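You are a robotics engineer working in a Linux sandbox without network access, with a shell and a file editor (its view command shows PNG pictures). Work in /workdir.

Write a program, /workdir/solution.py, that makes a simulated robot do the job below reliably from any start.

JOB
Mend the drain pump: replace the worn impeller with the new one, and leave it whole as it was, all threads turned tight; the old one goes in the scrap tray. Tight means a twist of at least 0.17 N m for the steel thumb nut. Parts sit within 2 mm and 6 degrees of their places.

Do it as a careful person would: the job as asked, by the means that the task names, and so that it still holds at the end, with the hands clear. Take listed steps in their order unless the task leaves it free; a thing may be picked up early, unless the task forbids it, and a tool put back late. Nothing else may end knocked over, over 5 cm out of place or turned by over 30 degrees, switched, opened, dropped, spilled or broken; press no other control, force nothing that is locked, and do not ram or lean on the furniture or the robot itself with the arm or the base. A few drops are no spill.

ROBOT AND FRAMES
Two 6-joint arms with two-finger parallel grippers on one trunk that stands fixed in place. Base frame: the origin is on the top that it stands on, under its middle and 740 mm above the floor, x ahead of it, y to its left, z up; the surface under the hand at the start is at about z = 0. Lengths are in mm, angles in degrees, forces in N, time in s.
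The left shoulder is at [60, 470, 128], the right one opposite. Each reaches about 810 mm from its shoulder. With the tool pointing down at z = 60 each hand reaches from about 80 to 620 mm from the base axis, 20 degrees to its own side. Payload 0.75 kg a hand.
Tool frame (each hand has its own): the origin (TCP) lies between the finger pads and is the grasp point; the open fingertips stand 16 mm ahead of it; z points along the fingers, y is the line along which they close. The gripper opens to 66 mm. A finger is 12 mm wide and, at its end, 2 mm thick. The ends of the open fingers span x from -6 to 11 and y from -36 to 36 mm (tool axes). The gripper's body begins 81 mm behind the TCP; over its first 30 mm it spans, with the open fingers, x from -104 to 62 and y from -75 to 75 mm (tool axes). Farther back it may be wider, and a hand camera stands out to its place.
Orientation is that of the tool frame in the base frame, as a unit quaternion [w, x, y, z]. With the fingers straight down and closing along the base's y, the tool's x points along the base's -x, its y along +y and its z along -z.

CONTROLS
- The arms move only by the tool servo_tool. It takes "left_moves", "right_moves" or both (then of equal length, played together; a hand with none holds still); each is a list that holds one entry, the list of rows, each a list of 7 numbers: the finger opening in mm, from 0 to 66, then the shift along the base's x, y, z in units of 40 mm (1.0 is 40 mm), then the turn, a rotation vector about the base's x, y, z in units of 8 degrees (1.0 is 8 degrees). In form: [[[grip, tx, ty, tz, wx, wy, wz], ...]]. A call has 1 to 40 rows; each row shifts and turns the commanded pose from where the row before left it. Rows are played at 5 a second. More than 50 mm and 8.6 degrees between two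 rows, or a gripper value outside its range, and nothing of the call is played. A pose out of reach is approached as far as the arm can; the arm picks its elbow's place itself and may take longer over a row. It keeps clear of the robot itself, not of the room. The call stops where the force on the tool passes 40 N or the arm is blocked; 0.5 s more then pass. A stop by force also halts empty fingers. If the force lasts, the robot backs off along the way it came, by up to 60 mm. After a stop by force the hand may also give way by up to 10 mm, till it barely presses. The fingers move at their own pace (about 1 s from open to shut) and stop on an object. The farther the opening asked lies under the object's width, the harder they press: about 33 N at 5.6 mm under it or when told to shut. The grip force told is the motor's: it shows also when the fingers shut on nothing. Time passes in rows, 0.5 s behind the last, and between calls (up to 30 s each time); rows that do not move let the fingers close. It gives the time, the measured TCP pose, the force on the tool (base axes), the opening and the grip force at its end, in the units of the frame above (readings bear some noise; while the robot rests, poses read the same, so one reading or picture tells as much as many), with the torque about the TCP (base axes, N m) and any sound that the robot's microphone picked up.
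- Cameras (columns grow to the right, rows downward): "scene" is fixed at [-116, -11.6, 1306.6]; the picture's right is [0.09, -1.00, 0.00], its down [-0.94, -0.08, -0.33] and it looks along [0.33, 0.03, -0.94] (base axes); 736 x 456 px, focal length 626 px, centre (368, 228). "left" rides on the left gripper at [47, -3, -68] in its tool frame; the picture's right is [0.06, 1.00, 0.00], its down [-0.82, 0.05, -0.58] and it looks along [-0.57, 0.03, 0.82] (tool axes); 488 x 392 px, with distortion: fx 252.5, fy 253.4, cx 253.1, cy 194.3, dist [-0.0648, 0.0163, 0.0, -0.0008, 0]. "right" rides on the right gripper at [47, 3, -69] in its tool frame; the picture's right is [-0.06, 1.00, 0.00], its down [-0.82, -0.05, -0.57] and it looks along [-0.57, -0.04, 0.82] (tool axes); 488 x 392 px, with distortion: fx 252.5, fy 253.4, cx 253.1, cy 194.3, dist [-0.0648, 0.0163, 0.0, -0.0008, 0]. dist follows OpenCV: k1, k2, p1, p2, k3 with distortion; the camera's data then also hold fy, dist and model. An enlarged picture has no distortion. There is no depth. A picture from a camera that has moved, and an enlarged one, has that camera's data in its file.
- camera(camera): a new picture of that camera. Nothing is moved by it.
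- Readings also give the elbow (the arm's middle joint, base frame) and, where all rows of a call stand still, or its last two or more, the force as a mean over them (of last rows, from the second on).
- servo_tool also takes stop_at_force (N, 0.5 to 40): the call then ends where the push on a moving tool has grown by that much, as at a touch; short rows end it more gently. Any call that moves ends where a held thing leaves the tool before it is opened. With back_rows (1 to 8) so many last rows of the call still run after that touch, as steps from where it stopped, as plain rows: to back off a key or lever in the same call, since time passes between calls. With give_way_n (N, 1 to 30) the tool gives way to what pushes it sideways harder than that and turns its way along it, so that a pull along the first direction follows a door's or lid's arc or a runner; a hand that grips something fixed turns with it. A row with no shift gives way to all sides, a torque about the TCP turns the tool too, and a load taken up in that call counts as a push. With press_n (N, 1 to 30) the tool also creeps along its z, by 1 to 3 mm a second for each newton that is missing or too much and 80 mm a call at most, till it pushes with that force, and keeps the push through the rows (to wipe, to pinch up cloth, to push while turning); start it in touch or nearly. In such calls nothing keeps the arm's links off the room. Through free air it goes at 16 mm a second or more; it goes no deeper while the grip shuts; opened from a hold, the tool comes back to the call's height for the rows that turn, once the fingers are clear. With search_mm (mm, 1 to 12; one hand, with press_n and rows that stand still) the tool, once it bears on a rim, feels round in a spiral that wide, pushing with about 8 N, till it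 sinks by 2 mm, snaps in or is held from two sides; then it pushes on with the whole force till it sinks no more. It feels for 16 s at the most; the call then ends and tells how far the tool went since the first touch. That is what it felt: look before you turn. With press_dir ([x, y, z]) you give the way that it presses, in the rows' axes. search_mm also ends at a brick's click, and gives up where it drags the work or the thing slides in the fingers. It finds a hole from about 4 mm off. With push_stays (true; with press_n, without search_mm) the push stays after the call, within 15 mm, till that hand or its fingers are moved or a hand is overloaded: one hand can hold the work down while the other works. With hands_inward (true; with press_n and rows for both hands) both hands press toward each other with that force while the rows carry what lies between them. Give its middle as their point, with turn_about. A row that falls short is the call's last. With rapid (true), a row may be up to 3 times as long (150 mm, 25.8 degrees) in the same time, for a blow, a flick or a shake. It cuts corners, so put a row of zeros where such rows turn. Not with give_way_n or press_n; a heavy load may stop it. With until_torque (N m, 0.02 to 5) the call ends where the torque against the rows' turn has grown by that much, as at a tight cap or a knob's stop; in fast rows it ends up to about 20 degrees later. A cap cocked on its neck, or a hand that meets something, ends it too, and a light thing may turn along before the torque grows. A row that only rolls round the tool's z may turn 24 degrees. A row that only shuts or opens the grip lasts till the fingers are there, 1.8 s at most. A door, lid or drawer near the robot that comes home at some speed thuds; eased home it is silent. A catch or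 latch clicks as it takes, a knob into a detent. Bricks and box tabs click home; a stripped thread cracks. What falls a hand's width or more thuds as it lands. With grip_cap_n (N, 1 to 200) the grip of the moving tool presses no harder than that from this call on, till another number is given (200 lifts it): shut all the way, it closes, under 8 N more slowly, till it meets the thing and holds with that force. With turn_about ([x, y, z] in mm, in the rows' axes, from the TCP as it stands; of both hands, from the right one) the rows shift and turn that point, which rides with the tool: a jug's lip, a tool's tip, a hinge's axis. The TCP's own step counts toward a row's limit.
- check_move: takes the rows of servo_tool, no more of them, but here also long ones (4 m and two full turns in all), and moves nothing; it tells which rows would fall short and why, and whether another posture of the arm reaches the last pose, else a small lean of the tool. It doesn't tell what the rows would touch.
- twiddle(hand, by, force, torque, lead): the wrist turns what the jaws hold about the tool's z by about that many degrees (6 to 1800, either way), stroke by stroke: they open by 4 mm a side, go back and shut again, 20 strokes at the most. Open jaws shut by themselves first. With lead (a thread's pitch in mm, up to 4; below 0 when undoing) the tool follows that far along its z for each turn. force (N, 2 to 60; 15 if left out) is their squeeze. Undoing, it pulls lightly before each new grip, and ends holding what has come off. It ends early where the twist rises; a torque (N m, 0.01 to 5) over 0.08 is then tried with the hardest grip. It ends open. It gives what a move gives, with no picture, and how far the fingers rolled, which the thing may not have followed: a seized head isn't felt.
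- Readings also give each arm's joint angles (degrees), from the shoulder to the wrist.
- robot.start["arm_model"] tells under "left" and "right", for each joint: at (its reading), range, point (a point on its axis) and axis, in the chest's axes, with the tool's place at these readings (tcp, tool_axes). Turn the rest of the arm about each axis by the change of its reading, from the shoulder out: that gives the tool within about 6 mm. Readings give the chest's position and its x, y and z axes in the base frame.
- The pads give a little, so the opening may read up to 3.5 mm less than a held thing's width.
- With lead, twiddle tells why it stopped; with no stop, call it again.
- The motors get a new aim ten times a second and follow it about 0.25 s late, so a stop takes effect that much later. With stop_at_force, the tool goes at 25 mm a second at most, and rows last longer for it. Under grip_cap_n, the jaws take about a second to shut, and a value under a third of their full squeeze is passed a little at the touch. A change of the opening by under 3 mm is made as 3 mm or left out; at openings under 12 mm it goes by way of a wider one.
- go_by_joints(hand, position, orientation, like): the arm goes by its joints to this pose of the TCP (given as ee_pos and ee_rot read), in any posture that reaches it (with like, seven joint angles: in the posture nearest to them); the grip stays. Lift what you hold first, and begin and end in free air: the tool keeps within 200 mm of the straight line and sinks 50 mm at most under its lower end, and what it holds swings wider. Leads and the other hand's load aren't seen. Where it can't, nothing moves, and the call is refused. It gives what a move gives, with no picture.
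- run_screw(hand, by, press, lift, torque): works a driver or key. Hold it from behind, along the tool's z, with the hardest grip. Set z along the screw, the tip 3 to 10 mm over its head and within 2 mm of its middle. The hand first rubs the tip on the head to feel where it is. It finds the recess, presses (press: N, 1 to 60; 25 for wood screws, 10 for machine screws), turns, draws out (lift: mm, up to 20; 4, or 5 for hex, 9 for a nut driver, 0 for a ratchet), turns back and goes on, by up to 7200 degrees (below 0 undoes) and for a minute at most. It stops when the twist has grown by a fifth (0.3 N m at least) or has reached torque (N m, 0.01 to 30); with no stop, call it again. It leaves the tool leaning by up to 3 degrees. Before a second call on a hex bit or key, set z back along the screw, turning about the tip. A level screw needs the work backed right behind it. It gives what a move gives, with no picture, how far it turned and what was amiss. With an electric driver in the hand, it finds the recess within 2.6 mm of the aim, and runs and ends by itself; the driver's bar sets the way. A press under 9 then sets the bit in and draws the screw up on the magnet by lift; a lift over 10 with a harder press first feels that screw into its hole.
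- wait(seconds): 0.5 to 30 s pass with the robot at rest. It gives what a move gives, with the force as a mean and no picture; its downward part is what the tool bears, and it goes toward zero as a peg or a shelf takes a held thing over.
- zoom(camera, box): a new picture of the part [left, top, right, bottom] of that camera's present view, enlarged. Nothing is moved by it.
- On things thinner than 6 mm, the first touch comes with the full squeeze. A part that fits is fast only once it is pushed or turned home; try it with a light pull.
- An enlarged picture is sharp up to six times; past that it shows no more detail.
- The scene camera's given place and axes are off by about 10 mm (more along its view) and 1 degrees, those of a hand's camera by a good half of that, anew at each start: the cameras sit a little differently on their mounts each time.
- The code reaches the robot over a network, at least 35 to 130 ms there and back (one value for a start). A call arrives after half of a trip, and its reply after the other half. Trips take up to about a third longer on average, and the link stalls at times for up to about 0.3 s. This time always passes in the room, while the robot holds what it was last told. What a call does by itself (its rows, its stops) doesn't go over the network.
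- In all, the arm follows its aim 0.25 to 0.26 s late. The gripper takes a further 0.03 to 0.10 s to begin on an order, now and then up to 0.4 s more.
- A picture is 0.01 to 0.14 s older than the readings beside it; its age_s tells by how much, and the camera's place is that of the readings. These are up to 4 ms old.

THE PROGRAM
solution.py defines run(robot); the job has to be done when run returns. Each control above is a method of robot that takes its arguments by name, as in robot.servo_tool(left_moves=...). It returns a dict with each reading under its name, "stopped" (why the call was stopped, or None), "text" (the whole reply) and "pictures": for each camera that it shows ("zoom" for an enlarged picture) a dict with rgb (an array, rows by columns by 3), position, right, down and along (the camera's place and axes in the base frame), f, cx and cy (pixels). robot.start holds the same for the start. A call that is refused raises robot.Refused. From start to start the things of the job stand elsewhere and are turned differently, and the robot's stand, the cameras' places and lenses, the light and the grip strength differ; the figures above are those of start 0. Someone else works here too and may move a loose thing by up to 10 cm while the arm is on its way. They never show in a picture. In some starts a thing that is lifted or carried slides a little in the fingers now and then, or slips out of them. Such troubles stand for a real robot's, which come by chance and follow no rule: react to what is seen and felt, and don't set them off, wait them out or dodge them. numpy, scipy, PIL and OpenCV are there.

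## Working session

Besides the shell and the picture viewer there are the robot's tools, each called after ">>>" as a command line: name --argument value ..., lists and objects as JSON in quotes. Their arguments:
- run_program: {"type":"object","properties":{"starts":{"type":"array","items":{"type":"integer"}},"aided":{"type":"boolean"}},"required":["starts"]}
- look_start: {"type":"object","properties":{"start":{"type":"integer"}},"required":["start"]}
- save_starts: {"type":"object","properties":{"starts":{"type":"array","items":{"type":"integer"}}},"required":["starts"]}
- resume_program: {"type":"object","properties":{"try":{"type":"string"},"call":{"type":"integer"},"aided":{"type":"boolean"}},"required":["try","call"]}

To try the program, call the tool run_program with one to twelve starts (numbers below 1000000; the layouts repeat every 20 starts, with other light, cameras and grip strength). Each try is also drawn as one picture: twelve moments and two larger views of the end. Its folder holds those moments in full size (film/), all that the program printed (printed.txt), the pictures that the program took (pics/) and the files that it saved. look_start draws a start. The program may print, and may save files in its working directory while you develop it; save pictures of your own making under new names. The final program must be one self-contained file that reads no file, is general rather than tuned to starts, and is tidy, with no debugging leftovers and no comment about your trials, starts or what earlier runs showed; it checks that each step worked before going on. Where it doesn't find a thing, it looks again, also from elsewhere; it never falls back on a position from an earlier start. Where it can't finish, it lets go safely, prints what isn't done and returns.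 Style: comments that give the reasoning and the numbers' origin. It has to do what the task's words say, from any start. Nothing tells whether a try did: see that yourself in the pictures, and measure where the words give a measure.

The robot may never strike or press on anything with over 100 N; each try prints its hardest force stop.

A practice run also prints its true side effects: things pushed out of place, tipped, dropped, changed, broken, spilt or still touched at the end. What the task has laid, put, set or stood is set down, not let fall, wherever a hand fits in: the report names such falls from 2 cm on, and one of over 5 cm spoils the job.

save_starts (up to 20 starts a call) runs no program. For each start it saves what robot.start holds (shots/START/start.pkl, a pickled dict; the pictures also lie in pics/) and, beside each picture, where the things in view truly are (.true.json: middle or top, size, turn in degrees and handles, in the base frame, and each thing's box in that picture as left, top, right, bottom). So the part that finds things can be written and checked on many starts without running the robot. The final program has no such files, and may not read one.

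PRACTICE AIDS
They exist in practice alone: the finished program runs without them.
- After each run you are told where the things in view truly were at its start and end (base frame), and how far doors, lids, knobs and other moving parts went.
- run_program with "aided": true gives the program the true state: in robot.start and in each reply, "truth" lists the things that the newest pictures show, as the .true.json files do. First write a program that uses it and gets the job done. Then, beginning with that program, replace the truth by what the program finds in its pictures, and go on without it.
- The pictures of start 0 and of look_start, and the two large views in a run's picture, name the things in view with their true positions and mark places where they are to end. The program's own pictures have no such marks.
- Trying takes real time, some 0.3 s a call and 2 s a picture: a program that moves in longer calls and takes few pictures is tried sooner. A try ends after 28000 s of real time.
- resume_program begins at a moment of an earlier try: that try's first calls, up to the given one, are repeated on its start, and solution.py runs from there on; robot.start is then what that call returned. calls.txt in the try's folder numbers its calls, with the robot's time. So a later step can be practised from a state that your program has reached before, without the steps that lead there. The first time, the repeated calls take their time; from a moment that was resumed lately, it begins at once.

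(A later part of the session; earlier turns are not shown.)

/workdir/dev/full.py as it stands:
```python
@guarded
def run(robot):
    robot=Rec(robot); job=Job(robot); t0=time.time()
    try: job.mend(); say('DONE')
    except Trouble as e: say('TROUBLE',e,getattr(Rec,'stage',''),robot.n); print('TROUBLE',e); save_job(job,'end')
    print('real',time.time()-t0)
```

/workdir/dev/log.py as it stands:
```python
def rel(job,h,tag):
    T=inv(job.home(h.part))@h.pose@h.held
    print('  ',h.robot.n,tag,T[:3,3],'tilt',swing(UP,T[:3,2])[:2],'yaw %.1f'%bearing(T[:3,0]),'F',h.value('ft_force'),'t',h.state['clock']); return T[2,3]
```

View /workdir/m1.png

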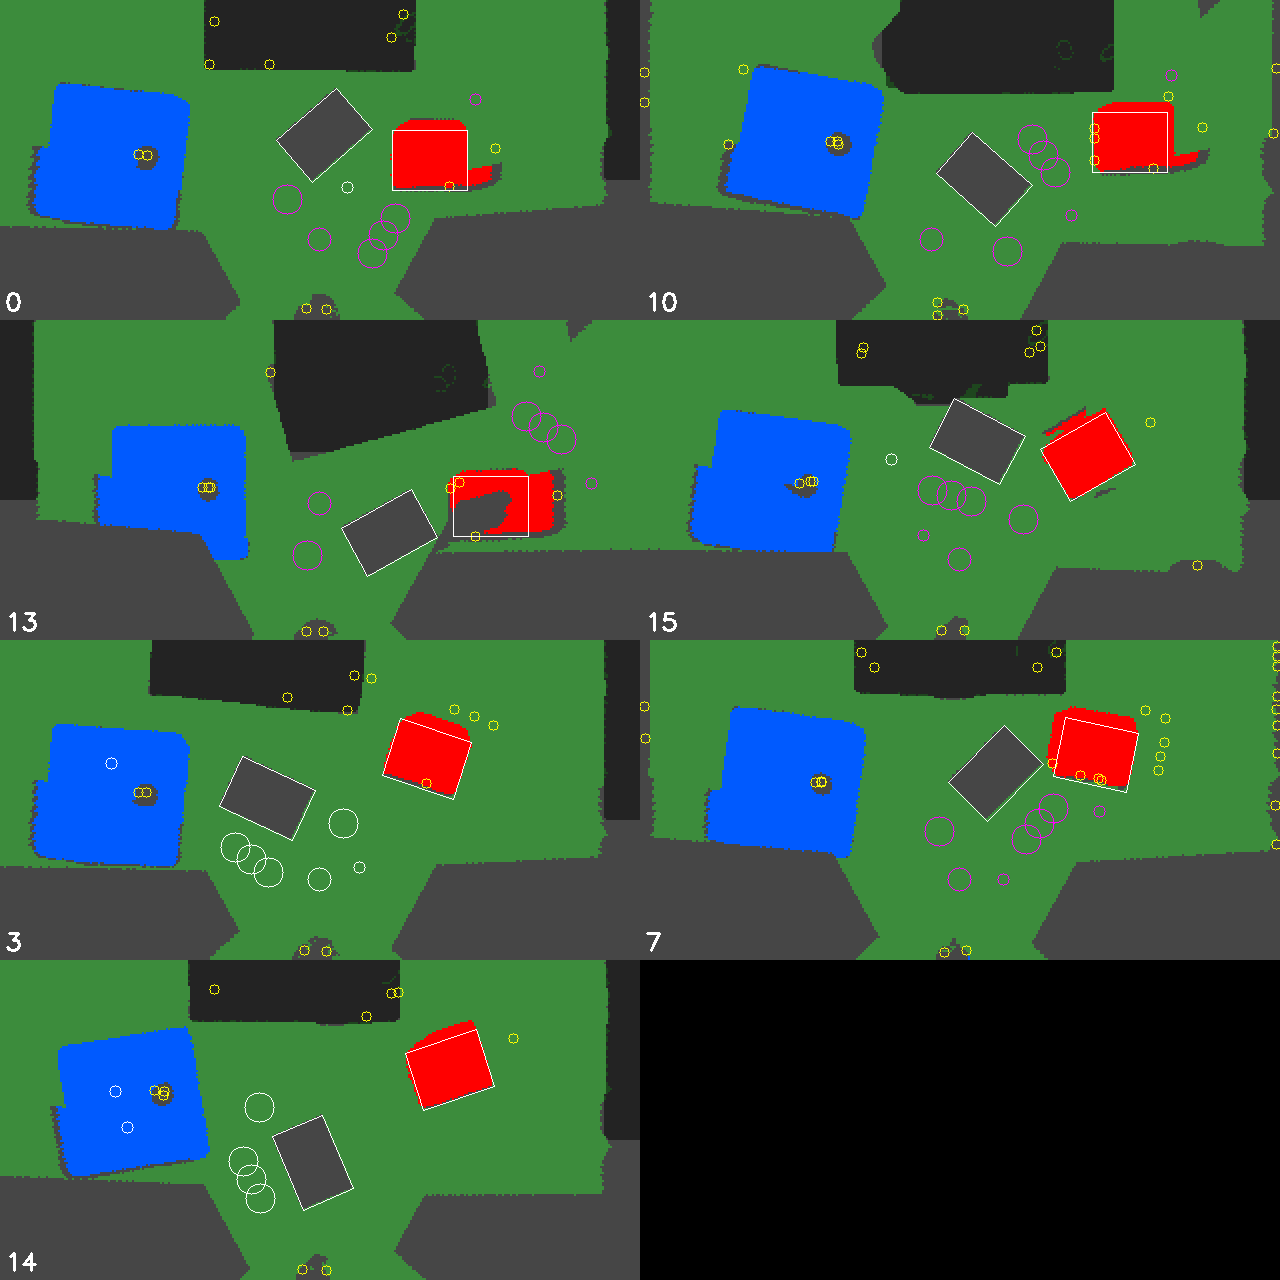

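```bash
cd /workdir && ls src dev runs && wc -l src/*.py dev/full.py dev/hook.py dev/log.py && cat b.sh
```

```text
dev:
Ts.pkl
a3.py
a4.py
arm.pkl
base.py
e1.py
e10.py
e11.py
e12.py
e13.py
e14.py
e15.py
e16.py
e17.py
e18.py
e19.py
e2.py
e20.py
e3.py
e4.py
e5.py
e6.py
e7.py
e8.py
e9.py
f1.py
f2.py
f3.py
full.py
g1.py
g2.py
geofit.py
hook.py
k1.py
kin.py
lay.py
lg.sh
lib.py
log.py
models.py
mont.py
off.py
prof.py
prof2.py
t1.py
t10.py
t2.py
t3.py
t4.py
t5.py
t6.py
t7.py
t8.py
t9.py
vis.py

runs:
002_start14
003_start6
004_start8
005_start14
005_start5
005_start8
006_start14
006_start8
007_start8
008_start14
009_start8
010_start8
011_start8
012_start8
013_start14
014_start8
015_start8
016_start8
017_start8
018_start8
019_start8
020_start8
021_start8
022_start8
023_start13
023_start14
023_start15
024_start13
025_start13
025_start14
025_start15
026_start13
026_start14
026_start15
027_start13
027_start14
027_start15
028_start13
028_start14
028_start15
028_start3
029_start14
030_start0
030_start10
030_start13
030_start15
030_start3
030_start7

src:
a_geom.py
b_models.py
c_vision.py
d_hand.py
e_job.py
f_work.py
   76 src/a_geom.py
  108 src/b_models.py
  272 src/c_vision.py
  374 src/d_hand.py
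  313 src/e_job.py
  415 src/f_work.py
    6 dev/full.py
   96 dev/hook.py
    3 dev/log.py
 1663 total
#!/bin/bash
cat src/[a-f]_*.py dev/hook.py dev/log.py $1 > solution.py; python3 -m py_compile solution.py
```

```bash
cd /workdir && cat src/a_geom.py src/b_models.py src/c_vision.py
```

```text
import itertools

import cv2
import numpy as np
from numpy.linalg import inv, norm
from scipy.optimize import least_squares
from scipy.spatial.transform import Rotation


# ---------------------------------------------------------------- geometry (mm, degrees)

UP = np.array([0.0, 0.0, 1.0])
DOWN = np.diag([-1.0, 1.0, -1.0])  # fingers down, closing along the base's y


def rot(vector):
    return Rotation.from_rotvec(np.array(vector, float), degrees=True).as_matrix()


def rot_z(angle):
    return rot([0, 0, angle])


def rotvec(R):
    return Rotation.from_matrix(R).as_rotvec(degrees=True)


def pose(R=np.eye(3), t=(0, 0, 0)):
    T = np.eye(4)
    T[:3, :3], T[:3, 3] = R, t
    return T


def shift(x=0, y=0, z=0):
    return pose(t=(x, y, z))


def turn_at(R, point):
    """The motion that turns by R about a point."""
    return pose(R, point - R @ point)


def apply(T, points):
    return np.asarray(points, float) @ T[:3, :3].T + T[:3, 3]


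def unit(v):
    return v / (norm(v, axis=-1, keepdims=True) + 1e-12)


def wrap(angle, period=360):
    return (angle + period / 2) % period - period / 2


def bearing(v):
    return np.degrees(np.arctan2(v[1], v[0]))


def heading(angle):
    return np.array([np.cos(np.radians(angle)), np.sin(np.radians(angle)), 0.0])


def swing(a, b):
    """The shortest rotation (a vector) that takes direction a to direction b."""
    axis = np.cross(a, b)
    return unit(axis) * np.degrees(np.arctan2(norm(axis), a @ b))


def tilt(T):
    return norm(swing(UP, T[:3, 2]))


def upright(T):
    return pose(rot(swing(T[:3, 2], UP)) @ T[:3, :3], T[:3, 3])


# ---------------------------------------------------------------- shapes of the parts

def segment(a, b, step):
    n = int(norm(b - a) / step)
    return a + np.outer((np.arange(n) + 0.5) / max(n, 1), b - a), np.tile(unit(b - a), (n, 1))


class Cylinder:
    """An upright cylinder or tube. edges: which of top, bottom and sides show as edges."""

    def __init__(self, r, z0, z1, x=0, bore=0, edges="tbs"):
        self.r, self.z0, self.z1, self.bore, self.edges = r, z0, z1, bore, edges
        self.middle = np.array([x, 0, (z0 + z1) / 2])

    def moved(self, by):
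        return Cylinder(self.r, self.z0 + by[2], self.z1 + by[2], self.middle[0] + by[0], self.bore, self.edges)

    def outline(self, eye, step):
        foot = self.middle * [1, 1, 0]
        for kind, r, z in (("t", self.r, self.z1), ("t", self.bore, self.z1),
                           ("b", self.r, self.z0), ("b", self.bore, self.z0)):
            if kind in self.edges and r:
                a = np.linspace(0, 2 * np.pi, max(8, int(2 * np.pi * r / step)), endpoint=False)
                yield (foot + np.c_[r * np.cos(a), r * np.sin(a), z + 0 * a],
                       np.c_[-np.sin(a), np.cos(a), 0 * a])
        distance = norm((eye - foot)[:2])
        if "s" in self.edges and distance > self.r:
            for side in (1, -1):
                rim = foot + self.r * heading(bearing(eye - foot) + side * np.degrees(np.arccos(self.r / distance)))
                yield segment(rim + self.z0 * UP, rim + self.z1 * UP, step)

    def hides(self, points, eye, margin=0.25):
        d = eye - points + 1e-9
        a, b = (self.z0 + margin - points[:, 2]) / d[:, 2], (self.z1 - margin - points[:, 2]) / d[:, 2]
        enter, leave = np.maximum(np.minimum(a, b), 0), np.minimum(np.maximum(a, b), 1)
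        o, d = (points - self.middle)[:, :2], d[:, :2]
        closest = np.clip(-(o * d).sum(1) / (d * d).sum(1), enter, leave)
        near, first, last = (norm(o + d * t[:, None], axis=1) for t in (closest, enter, leave))
        return (enter < leave) & (near < self.r - margin) & (np.maximum(first, last) > self.bore + margin)


class Box:
    """A box along the axes, with its edges rounded by r."""

    def __init__(self, x, y, z, r=0, edges="tbs"):
        self.lo, self.hi = np.array([x, y, z], float).T
        self.r, self.edges = r, edges
        self.middle = (self.lo + self.hi) / 2

    def moved(self, by):
        return Box(*np.array([self.lo + by, self.hi + by]).T, self.r, self.edges)

    def outline(self, eye, step):
        lo, hi = self.lo + self.r, self.hi - self.r
        for axis in range(3):
            across = [i for i in range(3) if i != axis]
            for signs in ((-1, -1), (-1, 1), (1, -1), (1, 1)):
                if ("s" if axis == 2 else "t" if signs[1] > 0 else "b") not in self.edges:
                    continue
                side = np.zeros(3)
                side[across] = signs
                a, b = np.where(side > 0, hi, lo), np.where(side >= 0, hi, lo)
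                out = np.zeros(3)
                if self.r:  # a rounded edge shows only where it is part of the silhouette
                    out = unit(np.cross(b - a, eye - a))
                    out *= self.r * np.sign(out @ side)
                    if (out * side < -1e-9).any():
                        continue
                yield segment(a + out, b + out, step)

    def hides(self, points, eye, margin=0.25):
        margin += 0.3 * self.r
        d = eye - points + 1e-9
        a, b = (self.lo + margin - points) / d, (self.hi - margin - points) / d
        return np.maximum(np.minimum(a, b).max(1), 0) < np.minimum(np.maximum(a, b).min(1), 1)


# The sizes of this pump, measured in pictures from several sides. Its frame lies on the table under the
# shaft, with the two studs along x and the yellow coils toward -y.
STUD = 60
COILS = np.array([0, -41, 34])
MOTOR = [Cylinder(31.9, 68, 86.1, bore=25.9, edges="ts"), Cylinder(31.9, 64, 68, edges="b"),  # housing
         Cylinder(20, 46, 64, edges=""), Box((-9, 9), (28, 62), (64, 82), edges=""),  # neck, outlet
         Box((-79.7, 79.7), (-55, 55), (0, 5.5), edges="t"), Box((-33, 33), (-30, 30), (5.5, 46.8)),  # plate, stator
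         Box((2, 31.8), (-50, -30.1), (10.4, 50.3), 4.7), Box((-31.8, -2), (-50, -30.1), (10.4, 50.3), 4.7),  # coils
         Box((-68.7, -29), (-8.75, 8.75), (72.5, 83), 1.5), Box((29, 68.7), (-8.75, 8.75), (72.5, 83), 1.5),  # arms
         Cylinder(3, 89, 110.3, -STUD, edges="ts"), Cylinder(3, 89, 110.3, STUD, edges="ts")]

PUMP_BOX = [(x, y, z) for x in (-80, 80) for y, z in ((-55, 0), (55, 0), (0, 112))]
OUTLET = Box((-9, 9), (28, 70), (64, 82))  # too dark to be fitted, but in a hand's way
SCRAP_TRAY = Box((-75, 75), (-60, 60), (0, 35))
TRAY_FLOOR = 4  # how high the floors of both trays lie

# The loose parts, each from the middle of its foot.
IMPELLER = [Cylinder(8, 11.5, 26.8, edges="ts"), Cylinder(6.5, 26.8, 28.3, edges="t"),
            Cylinder(8, 3.4, 11.5, edges=""), Cylinder(23.2, 0, 3.4)]
STRAINER = [Cylinder(20, 7, 24, edges="ts"), Cylinder(18.5, 24, 25.5, edges="t"), Cylinder(30.1, 4.1, 7.1)]
COVER = [Cylinder(25, 6.1, 23.1), Cylinder(15, 23.1, 47.8, bore=11.85), Cylinder(31.1, 0.3, 5.8),
         Box((-70.8, -29), (-9.8, 9.8), (0, 6.2)), Box((29, 70.8), (-9.8, 9.8), (0, 6.2)),
         Cylinder(3.6, 6, 6.3, -STUD, edges="t"), Cylinder(3.6, 6, 6.3, STUD, edges="t")]
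NUT = [Cylinder(11.85, 6.7, 16.2, bore=3.3, edges="bs"), Cylinder(11, 16.2, 17.1, bore=3.45, edges="t"),
       Cylinder(11.85, 16.1, 16.2, edges="t")]

# The outline of a fingertip as the hand's camera sees it, in the tool's frame with y counted from the
# finger's inner face: along its near outer edge to the tip, across the tip, back along its far edge.
FINGERTIP = np.array([[11.2, 9.3, 0], [8.2, 1.6, 16], [8.2, 0, 16], [-2.3, 0, 16], [-9.2, 1.9, -4]])


# ---------------------------------------------------------------- pictures and edge fitting

class View:
    """A picture as an ideal pinhole camera would have taken it."""

    def __init__(self, picture):
        rgb = np.ascontiguousarray(picture["rgb"])
        self.f = picture["f"]
        self.centre = np.array([picture["cx"], picture["cy"]]) - 0.5  # pixel 0 spans 0 to 1
        if "dist" in picture:
            K = np.array([[self.f, 0, self.centre[0]], [0, self.f, self.centre[1]], [0, 0, 1]])
            real = K.copy()
            real[1, 1] = picture["fy"]
            rgb = cv2.undistort(rgb, real, np.array(picture["dist"], float), None, K)
        self.rgb = rgb
        self.size = np.array(rgb.shape[1::-1])
        axes = np.array([picture["right"], picture["down"], picture["along"]]).T
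        self.given = pose(Rotation.from_matrix(axes).as_matrix(), picture["position"])
        self.pose = self.given  # a hand replaces this by its calibrated pose
        self.blocked = np.zeros(rgb.shape[:2], np.uint8)  # pixels that the fingers cover
        # The square root evens out the contrast of edges in light and in shadow.
        self.image = cv2.GaussianBlur(16 * np.sqrt(rgb.astype(np.float32) + 4), (0, 0), 0.7)

    def pixel(self, seen):
        """Pixels of points given in the camera's frame."""
        return self.centre + self.f * seen[..., :2] / np.maximum(seen[..., 2:], 1e-3)

    def project(self, points):
        return self.pixel(apply(inv(self.pose), points))

    def ray(self, pixel):
        return self.pose[:3, :3] @ np.r_[(np.asarray(pixel) - self.centre) / self.f, 1]

    def on_plane(self, pixel, z):
        ray = self.ray(pixel)
        return self.pose[:3, 3] + ray * (z - self.pose[2, 3]) / min(ray[2], -1e-3)

    def shows(self, pixels):
        pixels = np.reshape(pixels, (-1, 2))
        inside = ((pixels > 3) & (pixels < self.size - 4)).all(-1)
        col, row = np.clip(pixels, 0, self.size - 1).astype(int).T
        return inside & (self.blocked[row, col] == 0)

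    def covers(self, mask, points):
        """Which of these points the picture shows inside a mask."""
        pixels = self.project(np.reshape(points, (-1, 3)))
        col, row = np.clip(np.round(pixels), 0, self.size - 1).astype(int).T
        return self.shows(pixels) & mask[row, col]

    def sample(self, pixels, image=None):
        pixels = pixels.astype(np.float32)
        return cv2.remap(self.image if image is None else image, pixels[..., 0], pixels[..., 1],
                         cv2.INTER_CUBIC, borderMode=cv2.BORDER_REPLICATE)

    def edges_across(self, pixels, normals, reach, count=3):
        """Offsets and strengths of the strongest edges along each normal."""
        s = np.arange(-reach - 1.5, reach + 1.75, 0.5)
        along = normals[:, ::-1] * [1, -1]
        line = pixels[:, None] + s[None, :, None] * normals[:, None]
        profile = sum(self.sample(line + k * along[:, None]) for k in (-1.5, 0, 1.5)) / 3
        slope = norm(profile[:, 2:] - profile[:, :-2], axis=2)
        a, b, c = slope[:, :-2], slope[:, 1:-1], slope[:, 2:]
        peaks = np.where((b > a) & (b >= c) & (b > 3), b, 0)  # below 3 it is the camera's grain
        offsets = s[2:-2] + 0.25 * (a - c) / np.minimum(a - 2 * b + c, -1e-6)
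        best = np.argsort(-peaks, 1)[:, :count]
        return np.take_along_axis(offsets, best, 1), np.take_along_axis(peaks, best, 1)


def zoom_box(pixels, size, margin=12):
    """A box of the picture's shape round these pixels, enlarging it five times at the most."""
    pixels = np.clip(pixels, 0, size)
    lo, hi = pixels.min(0) - margin, pixels.max(0) + margin
    half = size / 2 * np.clip(((hi - lo) / size).max(), 1 / 5, 0.92)
    middle = np.clip((lo + hi) / 2, half, size - half)
    return np.round(np.r_[middle - half, middle + half]).astype(int).tolist()


def unhidden(view, points, bodies):
    """Which points no solid of these bodies (each a model and its pose) hides from the camera."""
    keep = apply(inv(view.pose), points)[:, 2] > 20
    for solids, T in bodies:
        local, eye = apply(inv(T), points), apply(inv(T), view.pose[:3, 3])
        for solid in solids:
            keep &= ~solid.hides(local, eye)
    return keep


def visible(view, solids, T, others=(), spacing=4):
    """The edge points of a model at pose T that no solid hides, with their pixels and normals."""
    to_camera = inv(view.pose) @ T
    eye = inv(to_camera)[:3, 3]
    depth = norm(apply(to_camera, solids[0].middle))
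    points, tangents = map(np.vstack, zip(*(e for s in solids for e in s.outline(eye, spacing * depth / view.f))))
    keep = unhidden(view, apply(T, points), [(solids, T), *others])
    points, tangents = points[keep], tangents[keep]
    pixels = view.pixel(apply(to_camera, points))
    along = unit(view.pixel(apply(to_camera, points + 0.01 * tangents)) - pixels)
    return points, pixels, along[:, ::-1] * [-1, 1]


def match(view, solids, T, others=(), spacing=4):
    """Those of the visible edge points that lie in the picture and not behind a finger."""
    points, pixels, normals = visible(view, solids, T, others, spacing)
    keep = view.shows(pixels)
    return points[keep], pixels[keep], normals[keep]


def search(view, solids, poses, radius, others=(), step=1.5, count=3):
    """The likeliest poses of a model among these and all within radius of them on their level.

    A pose scores by how much stronger the picture's slope is across its edges than along them, so that
    print and clutter average out.
    """
    scale = view.f * step / norm(poses[0][:3, 3] - view.pose[:3, 3])  # pixels per step
    smooth = cv2.GaussianBlur(view.image, (0, 0), max(0.5, 0.5 * scale))
    dx, dy = (cv2.Sobel(smooth, cv2.CV_32F, 1 - k, k) * max(1, scale / 2) / 4 for k in (0, 1))
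    tensor = np.dstack([(dx * dx).sum(2), (dx * dy).sum(2), (dy * dy).sum(2)])
    span = np.arange(-(radius // step), radius // step + 1) * step
    grid = np.array([(x, y, 0) for x in span for y in span if np.hypot(x, y) <= radius])
    found = []
    for T in poses:
        points, _, normals = visible(view, solids, T, others, 2 * max(scale, 1))
        if len(points) < 12:
            continue
        pick = slice(None, None, len(points) // 100 + 1)
        pixels = view.project(apply(T, points[pick]) + grid[:, None])
        shown = view.shows(pixels).reshape(len(grid), -1)
        col, row = np.moveaxis(np.clip(np.round(pixels), 0, view.size - 1).astype(int), 2, 0)
        xx, xy, yy = np.moveaxis(tensor[row, col], 2, 0)
        nx, ny = normals[pick].T
        across = np.clip(xx * nx * nx + 2 * xy * nx * ny + yy * ny * ny, 0, xx + yy)
        across, along = np.sqrt(across), np.sqrt(xx + yy - across)
        score = (shown * (across - along) / (across + along + 8)).sum(1) / np.maximum(shown.sum(1), 0.7 * len(nx))
        for _ in range(count):
            best = np.argmax(score)
            found.append((score[best], shift(*grid[best]) @ T))
            score[norm(grid - grid[best], axis=1) < 4 * step] = -1
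    return [T for _, T in sorted(found, key=lambda entry: -entry[0])[:count]]


def fit(view, solids, T, reaches=(12, 8, 5, 3, 2), others=(), slack=(20, 8), pivot=None):
    """Moves a model from pose T until its edges lie on the picture's.

    slack is how far (mm, degrees; a pair, or six values in the base's axes) the true pose may lie
    from T. Returns the pose and the share of the model's visible edges that were found.
    """
    pivot = solids[0].middle if pivot is None else np.asarray(pivot, float)
    stiffness = 1 / np.repeat(slack, 6 // len(slack)).astype(float) ** 2
    start, to_camera = T, inv(view.pose)
    for reach in reaches:
        points, pixels, normals = match(view, solids, T, others)
        if len(points) < 12:
            return T, 0.0
        offsets, strength = view.edges_across(pixels, normals, reach)
        for k in range(6):
            width = max(0.6, 0.5 * reach * 0.8 ** k)
            world, centre = apply(T, points), apply(T, pivot)
            seen = apply(to_camera, world)
            miss = offsets - ((view.pixel(seen) - pixels) * normals).sum(1)[:, None]
            # Each point is drawn to its candidate edges by their strength and nearness.
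            pull = strength / (strength + 8) * np.exp(-0.5 * (miss / width) ** 2)
            total = pull.sum(1)
            # Neighbouring points err alike, so about eight of them count as one measurement.
            weight = total / (total + 0.3) / (8 * width ** 2)
            grad = np.c_[normals, -(normals * seen[:, :2]).sum(1) / seen[:, 2]] * view.f / seen[:, 2:]
            grad = grad @ to_camera[:3, :3]
            J = np.c_[grad, np.radians(np.cross(world - centre, grad))]
            drift = np.r_[centre - apply(start, pivot), rotvec(T[:3, :3] @ start[:3, :3].T)]
            step = np.linalg.solve(J.T @ (J * weight[:, None]) + np.diag(stiffness),
                                   J.T @ (weight * (pull * miss).sum(1) / (total + 1e-9)) - stiffness * drift)
            T = shift(*step[:3]) @ turn_at(rot(step[3:]), centre) @ T
    return T, float(((np.abs(miss) < 1.2) & (strength > 0)).any(1).mean())


def colour_masks(rgb):
    r, g, b = cv2.GaussianBlur(rgb.astype(np.float32), (0, 0), 1).transpose(2, 0, 1)
    return {"yellow": (np.minimum(r, g) - b > 0.45 * r + 4) & (g > 0.62 * r) & (g < 1.12 * r) & (r > 35),
            "red": (r > 1.8 * g + 8) & (r > 1.8 * b + 8),
            "blue": (b > 1.25 * r + 6) & (b > 1.06 * g)}


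def mat_mask(rgb):
    """The pixels with the hue of the green mat, whatever the camera's colour cast and in shadow too."""
    light = np.log(cv2.GaussianBlur(rgb.astype(np.float32), (0, 0), 1.2) + 6)
    hue = light - light.mean(2, keepdims=True)
    green = (hue[..., 1] > 0.06) & (hue[..., 1] > hue[..., 2]) & (hue[..., 1] > hue[..., 0] + 0.08)
    usual = np.median(hue[green], 0) if green.any() else np.zeros(3)
    return norm(hue - usual, axis=2) < 0.5 * norm(usual)


def best(fits):
    return max(fits, key=lambda result: result[1], default=(None, 0.0))


def opened(mask, width):
    """A mask without what is narrower than width."""
    return cv2.morphologyEx(mask.astype(np.uint8), cv2.MORPH_OPEN, np.ones((width, width), np.uint8)) > 0


def blobs(mask, join=1):
    """Middle pixel and area of each patch of a mask, largest first; gaps under join pixels don't count."""
    _, _, stats, middles = cv2.connectedComponentsWithStats((~opened(~mask, join)).astype(np.uint8))
    return sorted(zip(middles[1:], stats[1:, cv2.CC_STAT_AREA]), key=lambda blob: -blob[1])


def find_tray(view, near, radius, others=()):
    """The pose of the red scrap tray and the share of it that is seen. Its outline is laid over the
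    picture so as to hold the most red and the least of anything else."""
    cell, red = 4, colour_masks(view.rgb)["red"]
    span = np.arange(-radius - 100, radius + 101, cell)
    points = np.array([(near[0] + x, near[1] + y, 28) for x in span for y in span])  # just under its rim
    seen = view.shows(view.project(points)) & unhidden(view, points, others)
    votes = (seen * np.where(view.covers(red, points), 1, -1)).reshape(len(span), -1).astype(np.float32)
    x, y = np.mgrid[-100:101:cell, -100:101:cell]
    found = []
    for yaw in range(0, 180, 6):
        c, s, _ = heading(yaw)
        outline = (np.abs(c * x + s * y) < SCRAP_TRAY.hi[0]) & (np.abs(c * y - s * x) < SCRAP_TRAY.hi[1])
        share = cv2.filter2D(votes, -1, outline.astype(np.float32), borderType=cv2.BORDER_CONSTANT) / outline.sum()
        middle = points[share.ravel() >= share.max() - 0.005].mean(0)
        found.append((pose(rot_z(yaw), middle * [1, 1, 0]), share.max()))
    note("tray", best(found)[0][:3, 3], best(found)[1], view=view, items=[([SCRAP_TRAY], best(found)[0])])  # DBG
    return best(found)


def within_tray(tray, point):
    return (np.abs(apply(inv(tray), point)[:2]) < SCRAP_TRAY.hi[:2] - 15).all()


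class Table:
    """A map of the table, put together from the hands' pictures: where the bare mat is, and the trays."""
    CELL = 4
    POINTS = np.moveaxis(np.mgrid[0:640:CELL, -640:640:CELL, 0:1][..., 0], 0, 2).astype(float)

    def __init__(self, views, pump):
        self.mat, self.blue, self.red, beside_pump = np.zeros((4, *self.POINTS.shape[:2]), bool)
        self.things = []  # the middles of whatever small lies on the mat or in a tray
        points = self.POINTS.reshape(-1, 3)
        for view in views:
            clear, masks = unhidden(view, points, [pump]), colour_masks(view.rgb)
            mat, blue, red = ((clear & view.covers(mask, points)).reshape(self.mat.shape)
                              for mask in (mat_mask(view.rgb), masks["blue"], masks["red"]))
            self.mat, self.blue, self.red = self.mat | mat, self.blue | blue, self.red | red
            beside_pump |= clear.reshape(mat.shape)
            odd = (clear & view.shows(view.project(points))).reshape(mat.shape) & ~(mat | blue | red)
            self.things += [self.POINTS[0, 0] + self.CELL * np.array([row, col, 0])
                            for (col, row), area in blobs(opened(odd, 4)) if area * self.CELL ** 2 < 15000]
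        # What is at the back, wider than any part and neither mat (as specks of its print seem) nor tray nor
        # pump, is the leaflet.
        low = opened(self.mat, 7) | opened(self.blue, 7) | self.red | ~beside_pump | (self.POINTS[..., 0] < 280)
        self.from_leaflet = self.reach(~opened(~low, 19))
        # Seen from aside, the parts tray's low rim hides or mimics up to 20 mm of its floor.
        self.room = np.maximum(self.reach(self.mat), self.reach(self.blue & ~self.mat) - 20)

    def reach(self, layer):
        """How far a layer reaches round each cell."""
        return cv2.distanceTransform(cv2.medianBlur(layer.astype(np.uint8), 3), cv2.DIST_L2, 5) * self.CELL

    def at(self, layer, points):
        cells = np.round((points - self.POINTS[0, 0])[..., :2] / self.CELL).astype(int)
        row, col = np.moveaxis(np.clip(cells, 0, np.array(layer.shape) - 1), -1, 0)
        return layer[row, col]

    def floor(self, point):
        """The height of the mat, or of a tray's floor, at this point."""
        return TRAY_FLOOR * self.at((self.blue | self.red) & ~self.mat, point)

    def near_leaflet(self, points, margin):
        """The leaflet leans back by 0.5 mm for each mm of height; 0.3 are counted on."""
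        return self.at(self.from_leaflet, points - points[..., 2:] * [0.3, 0, 0]) < margin
```

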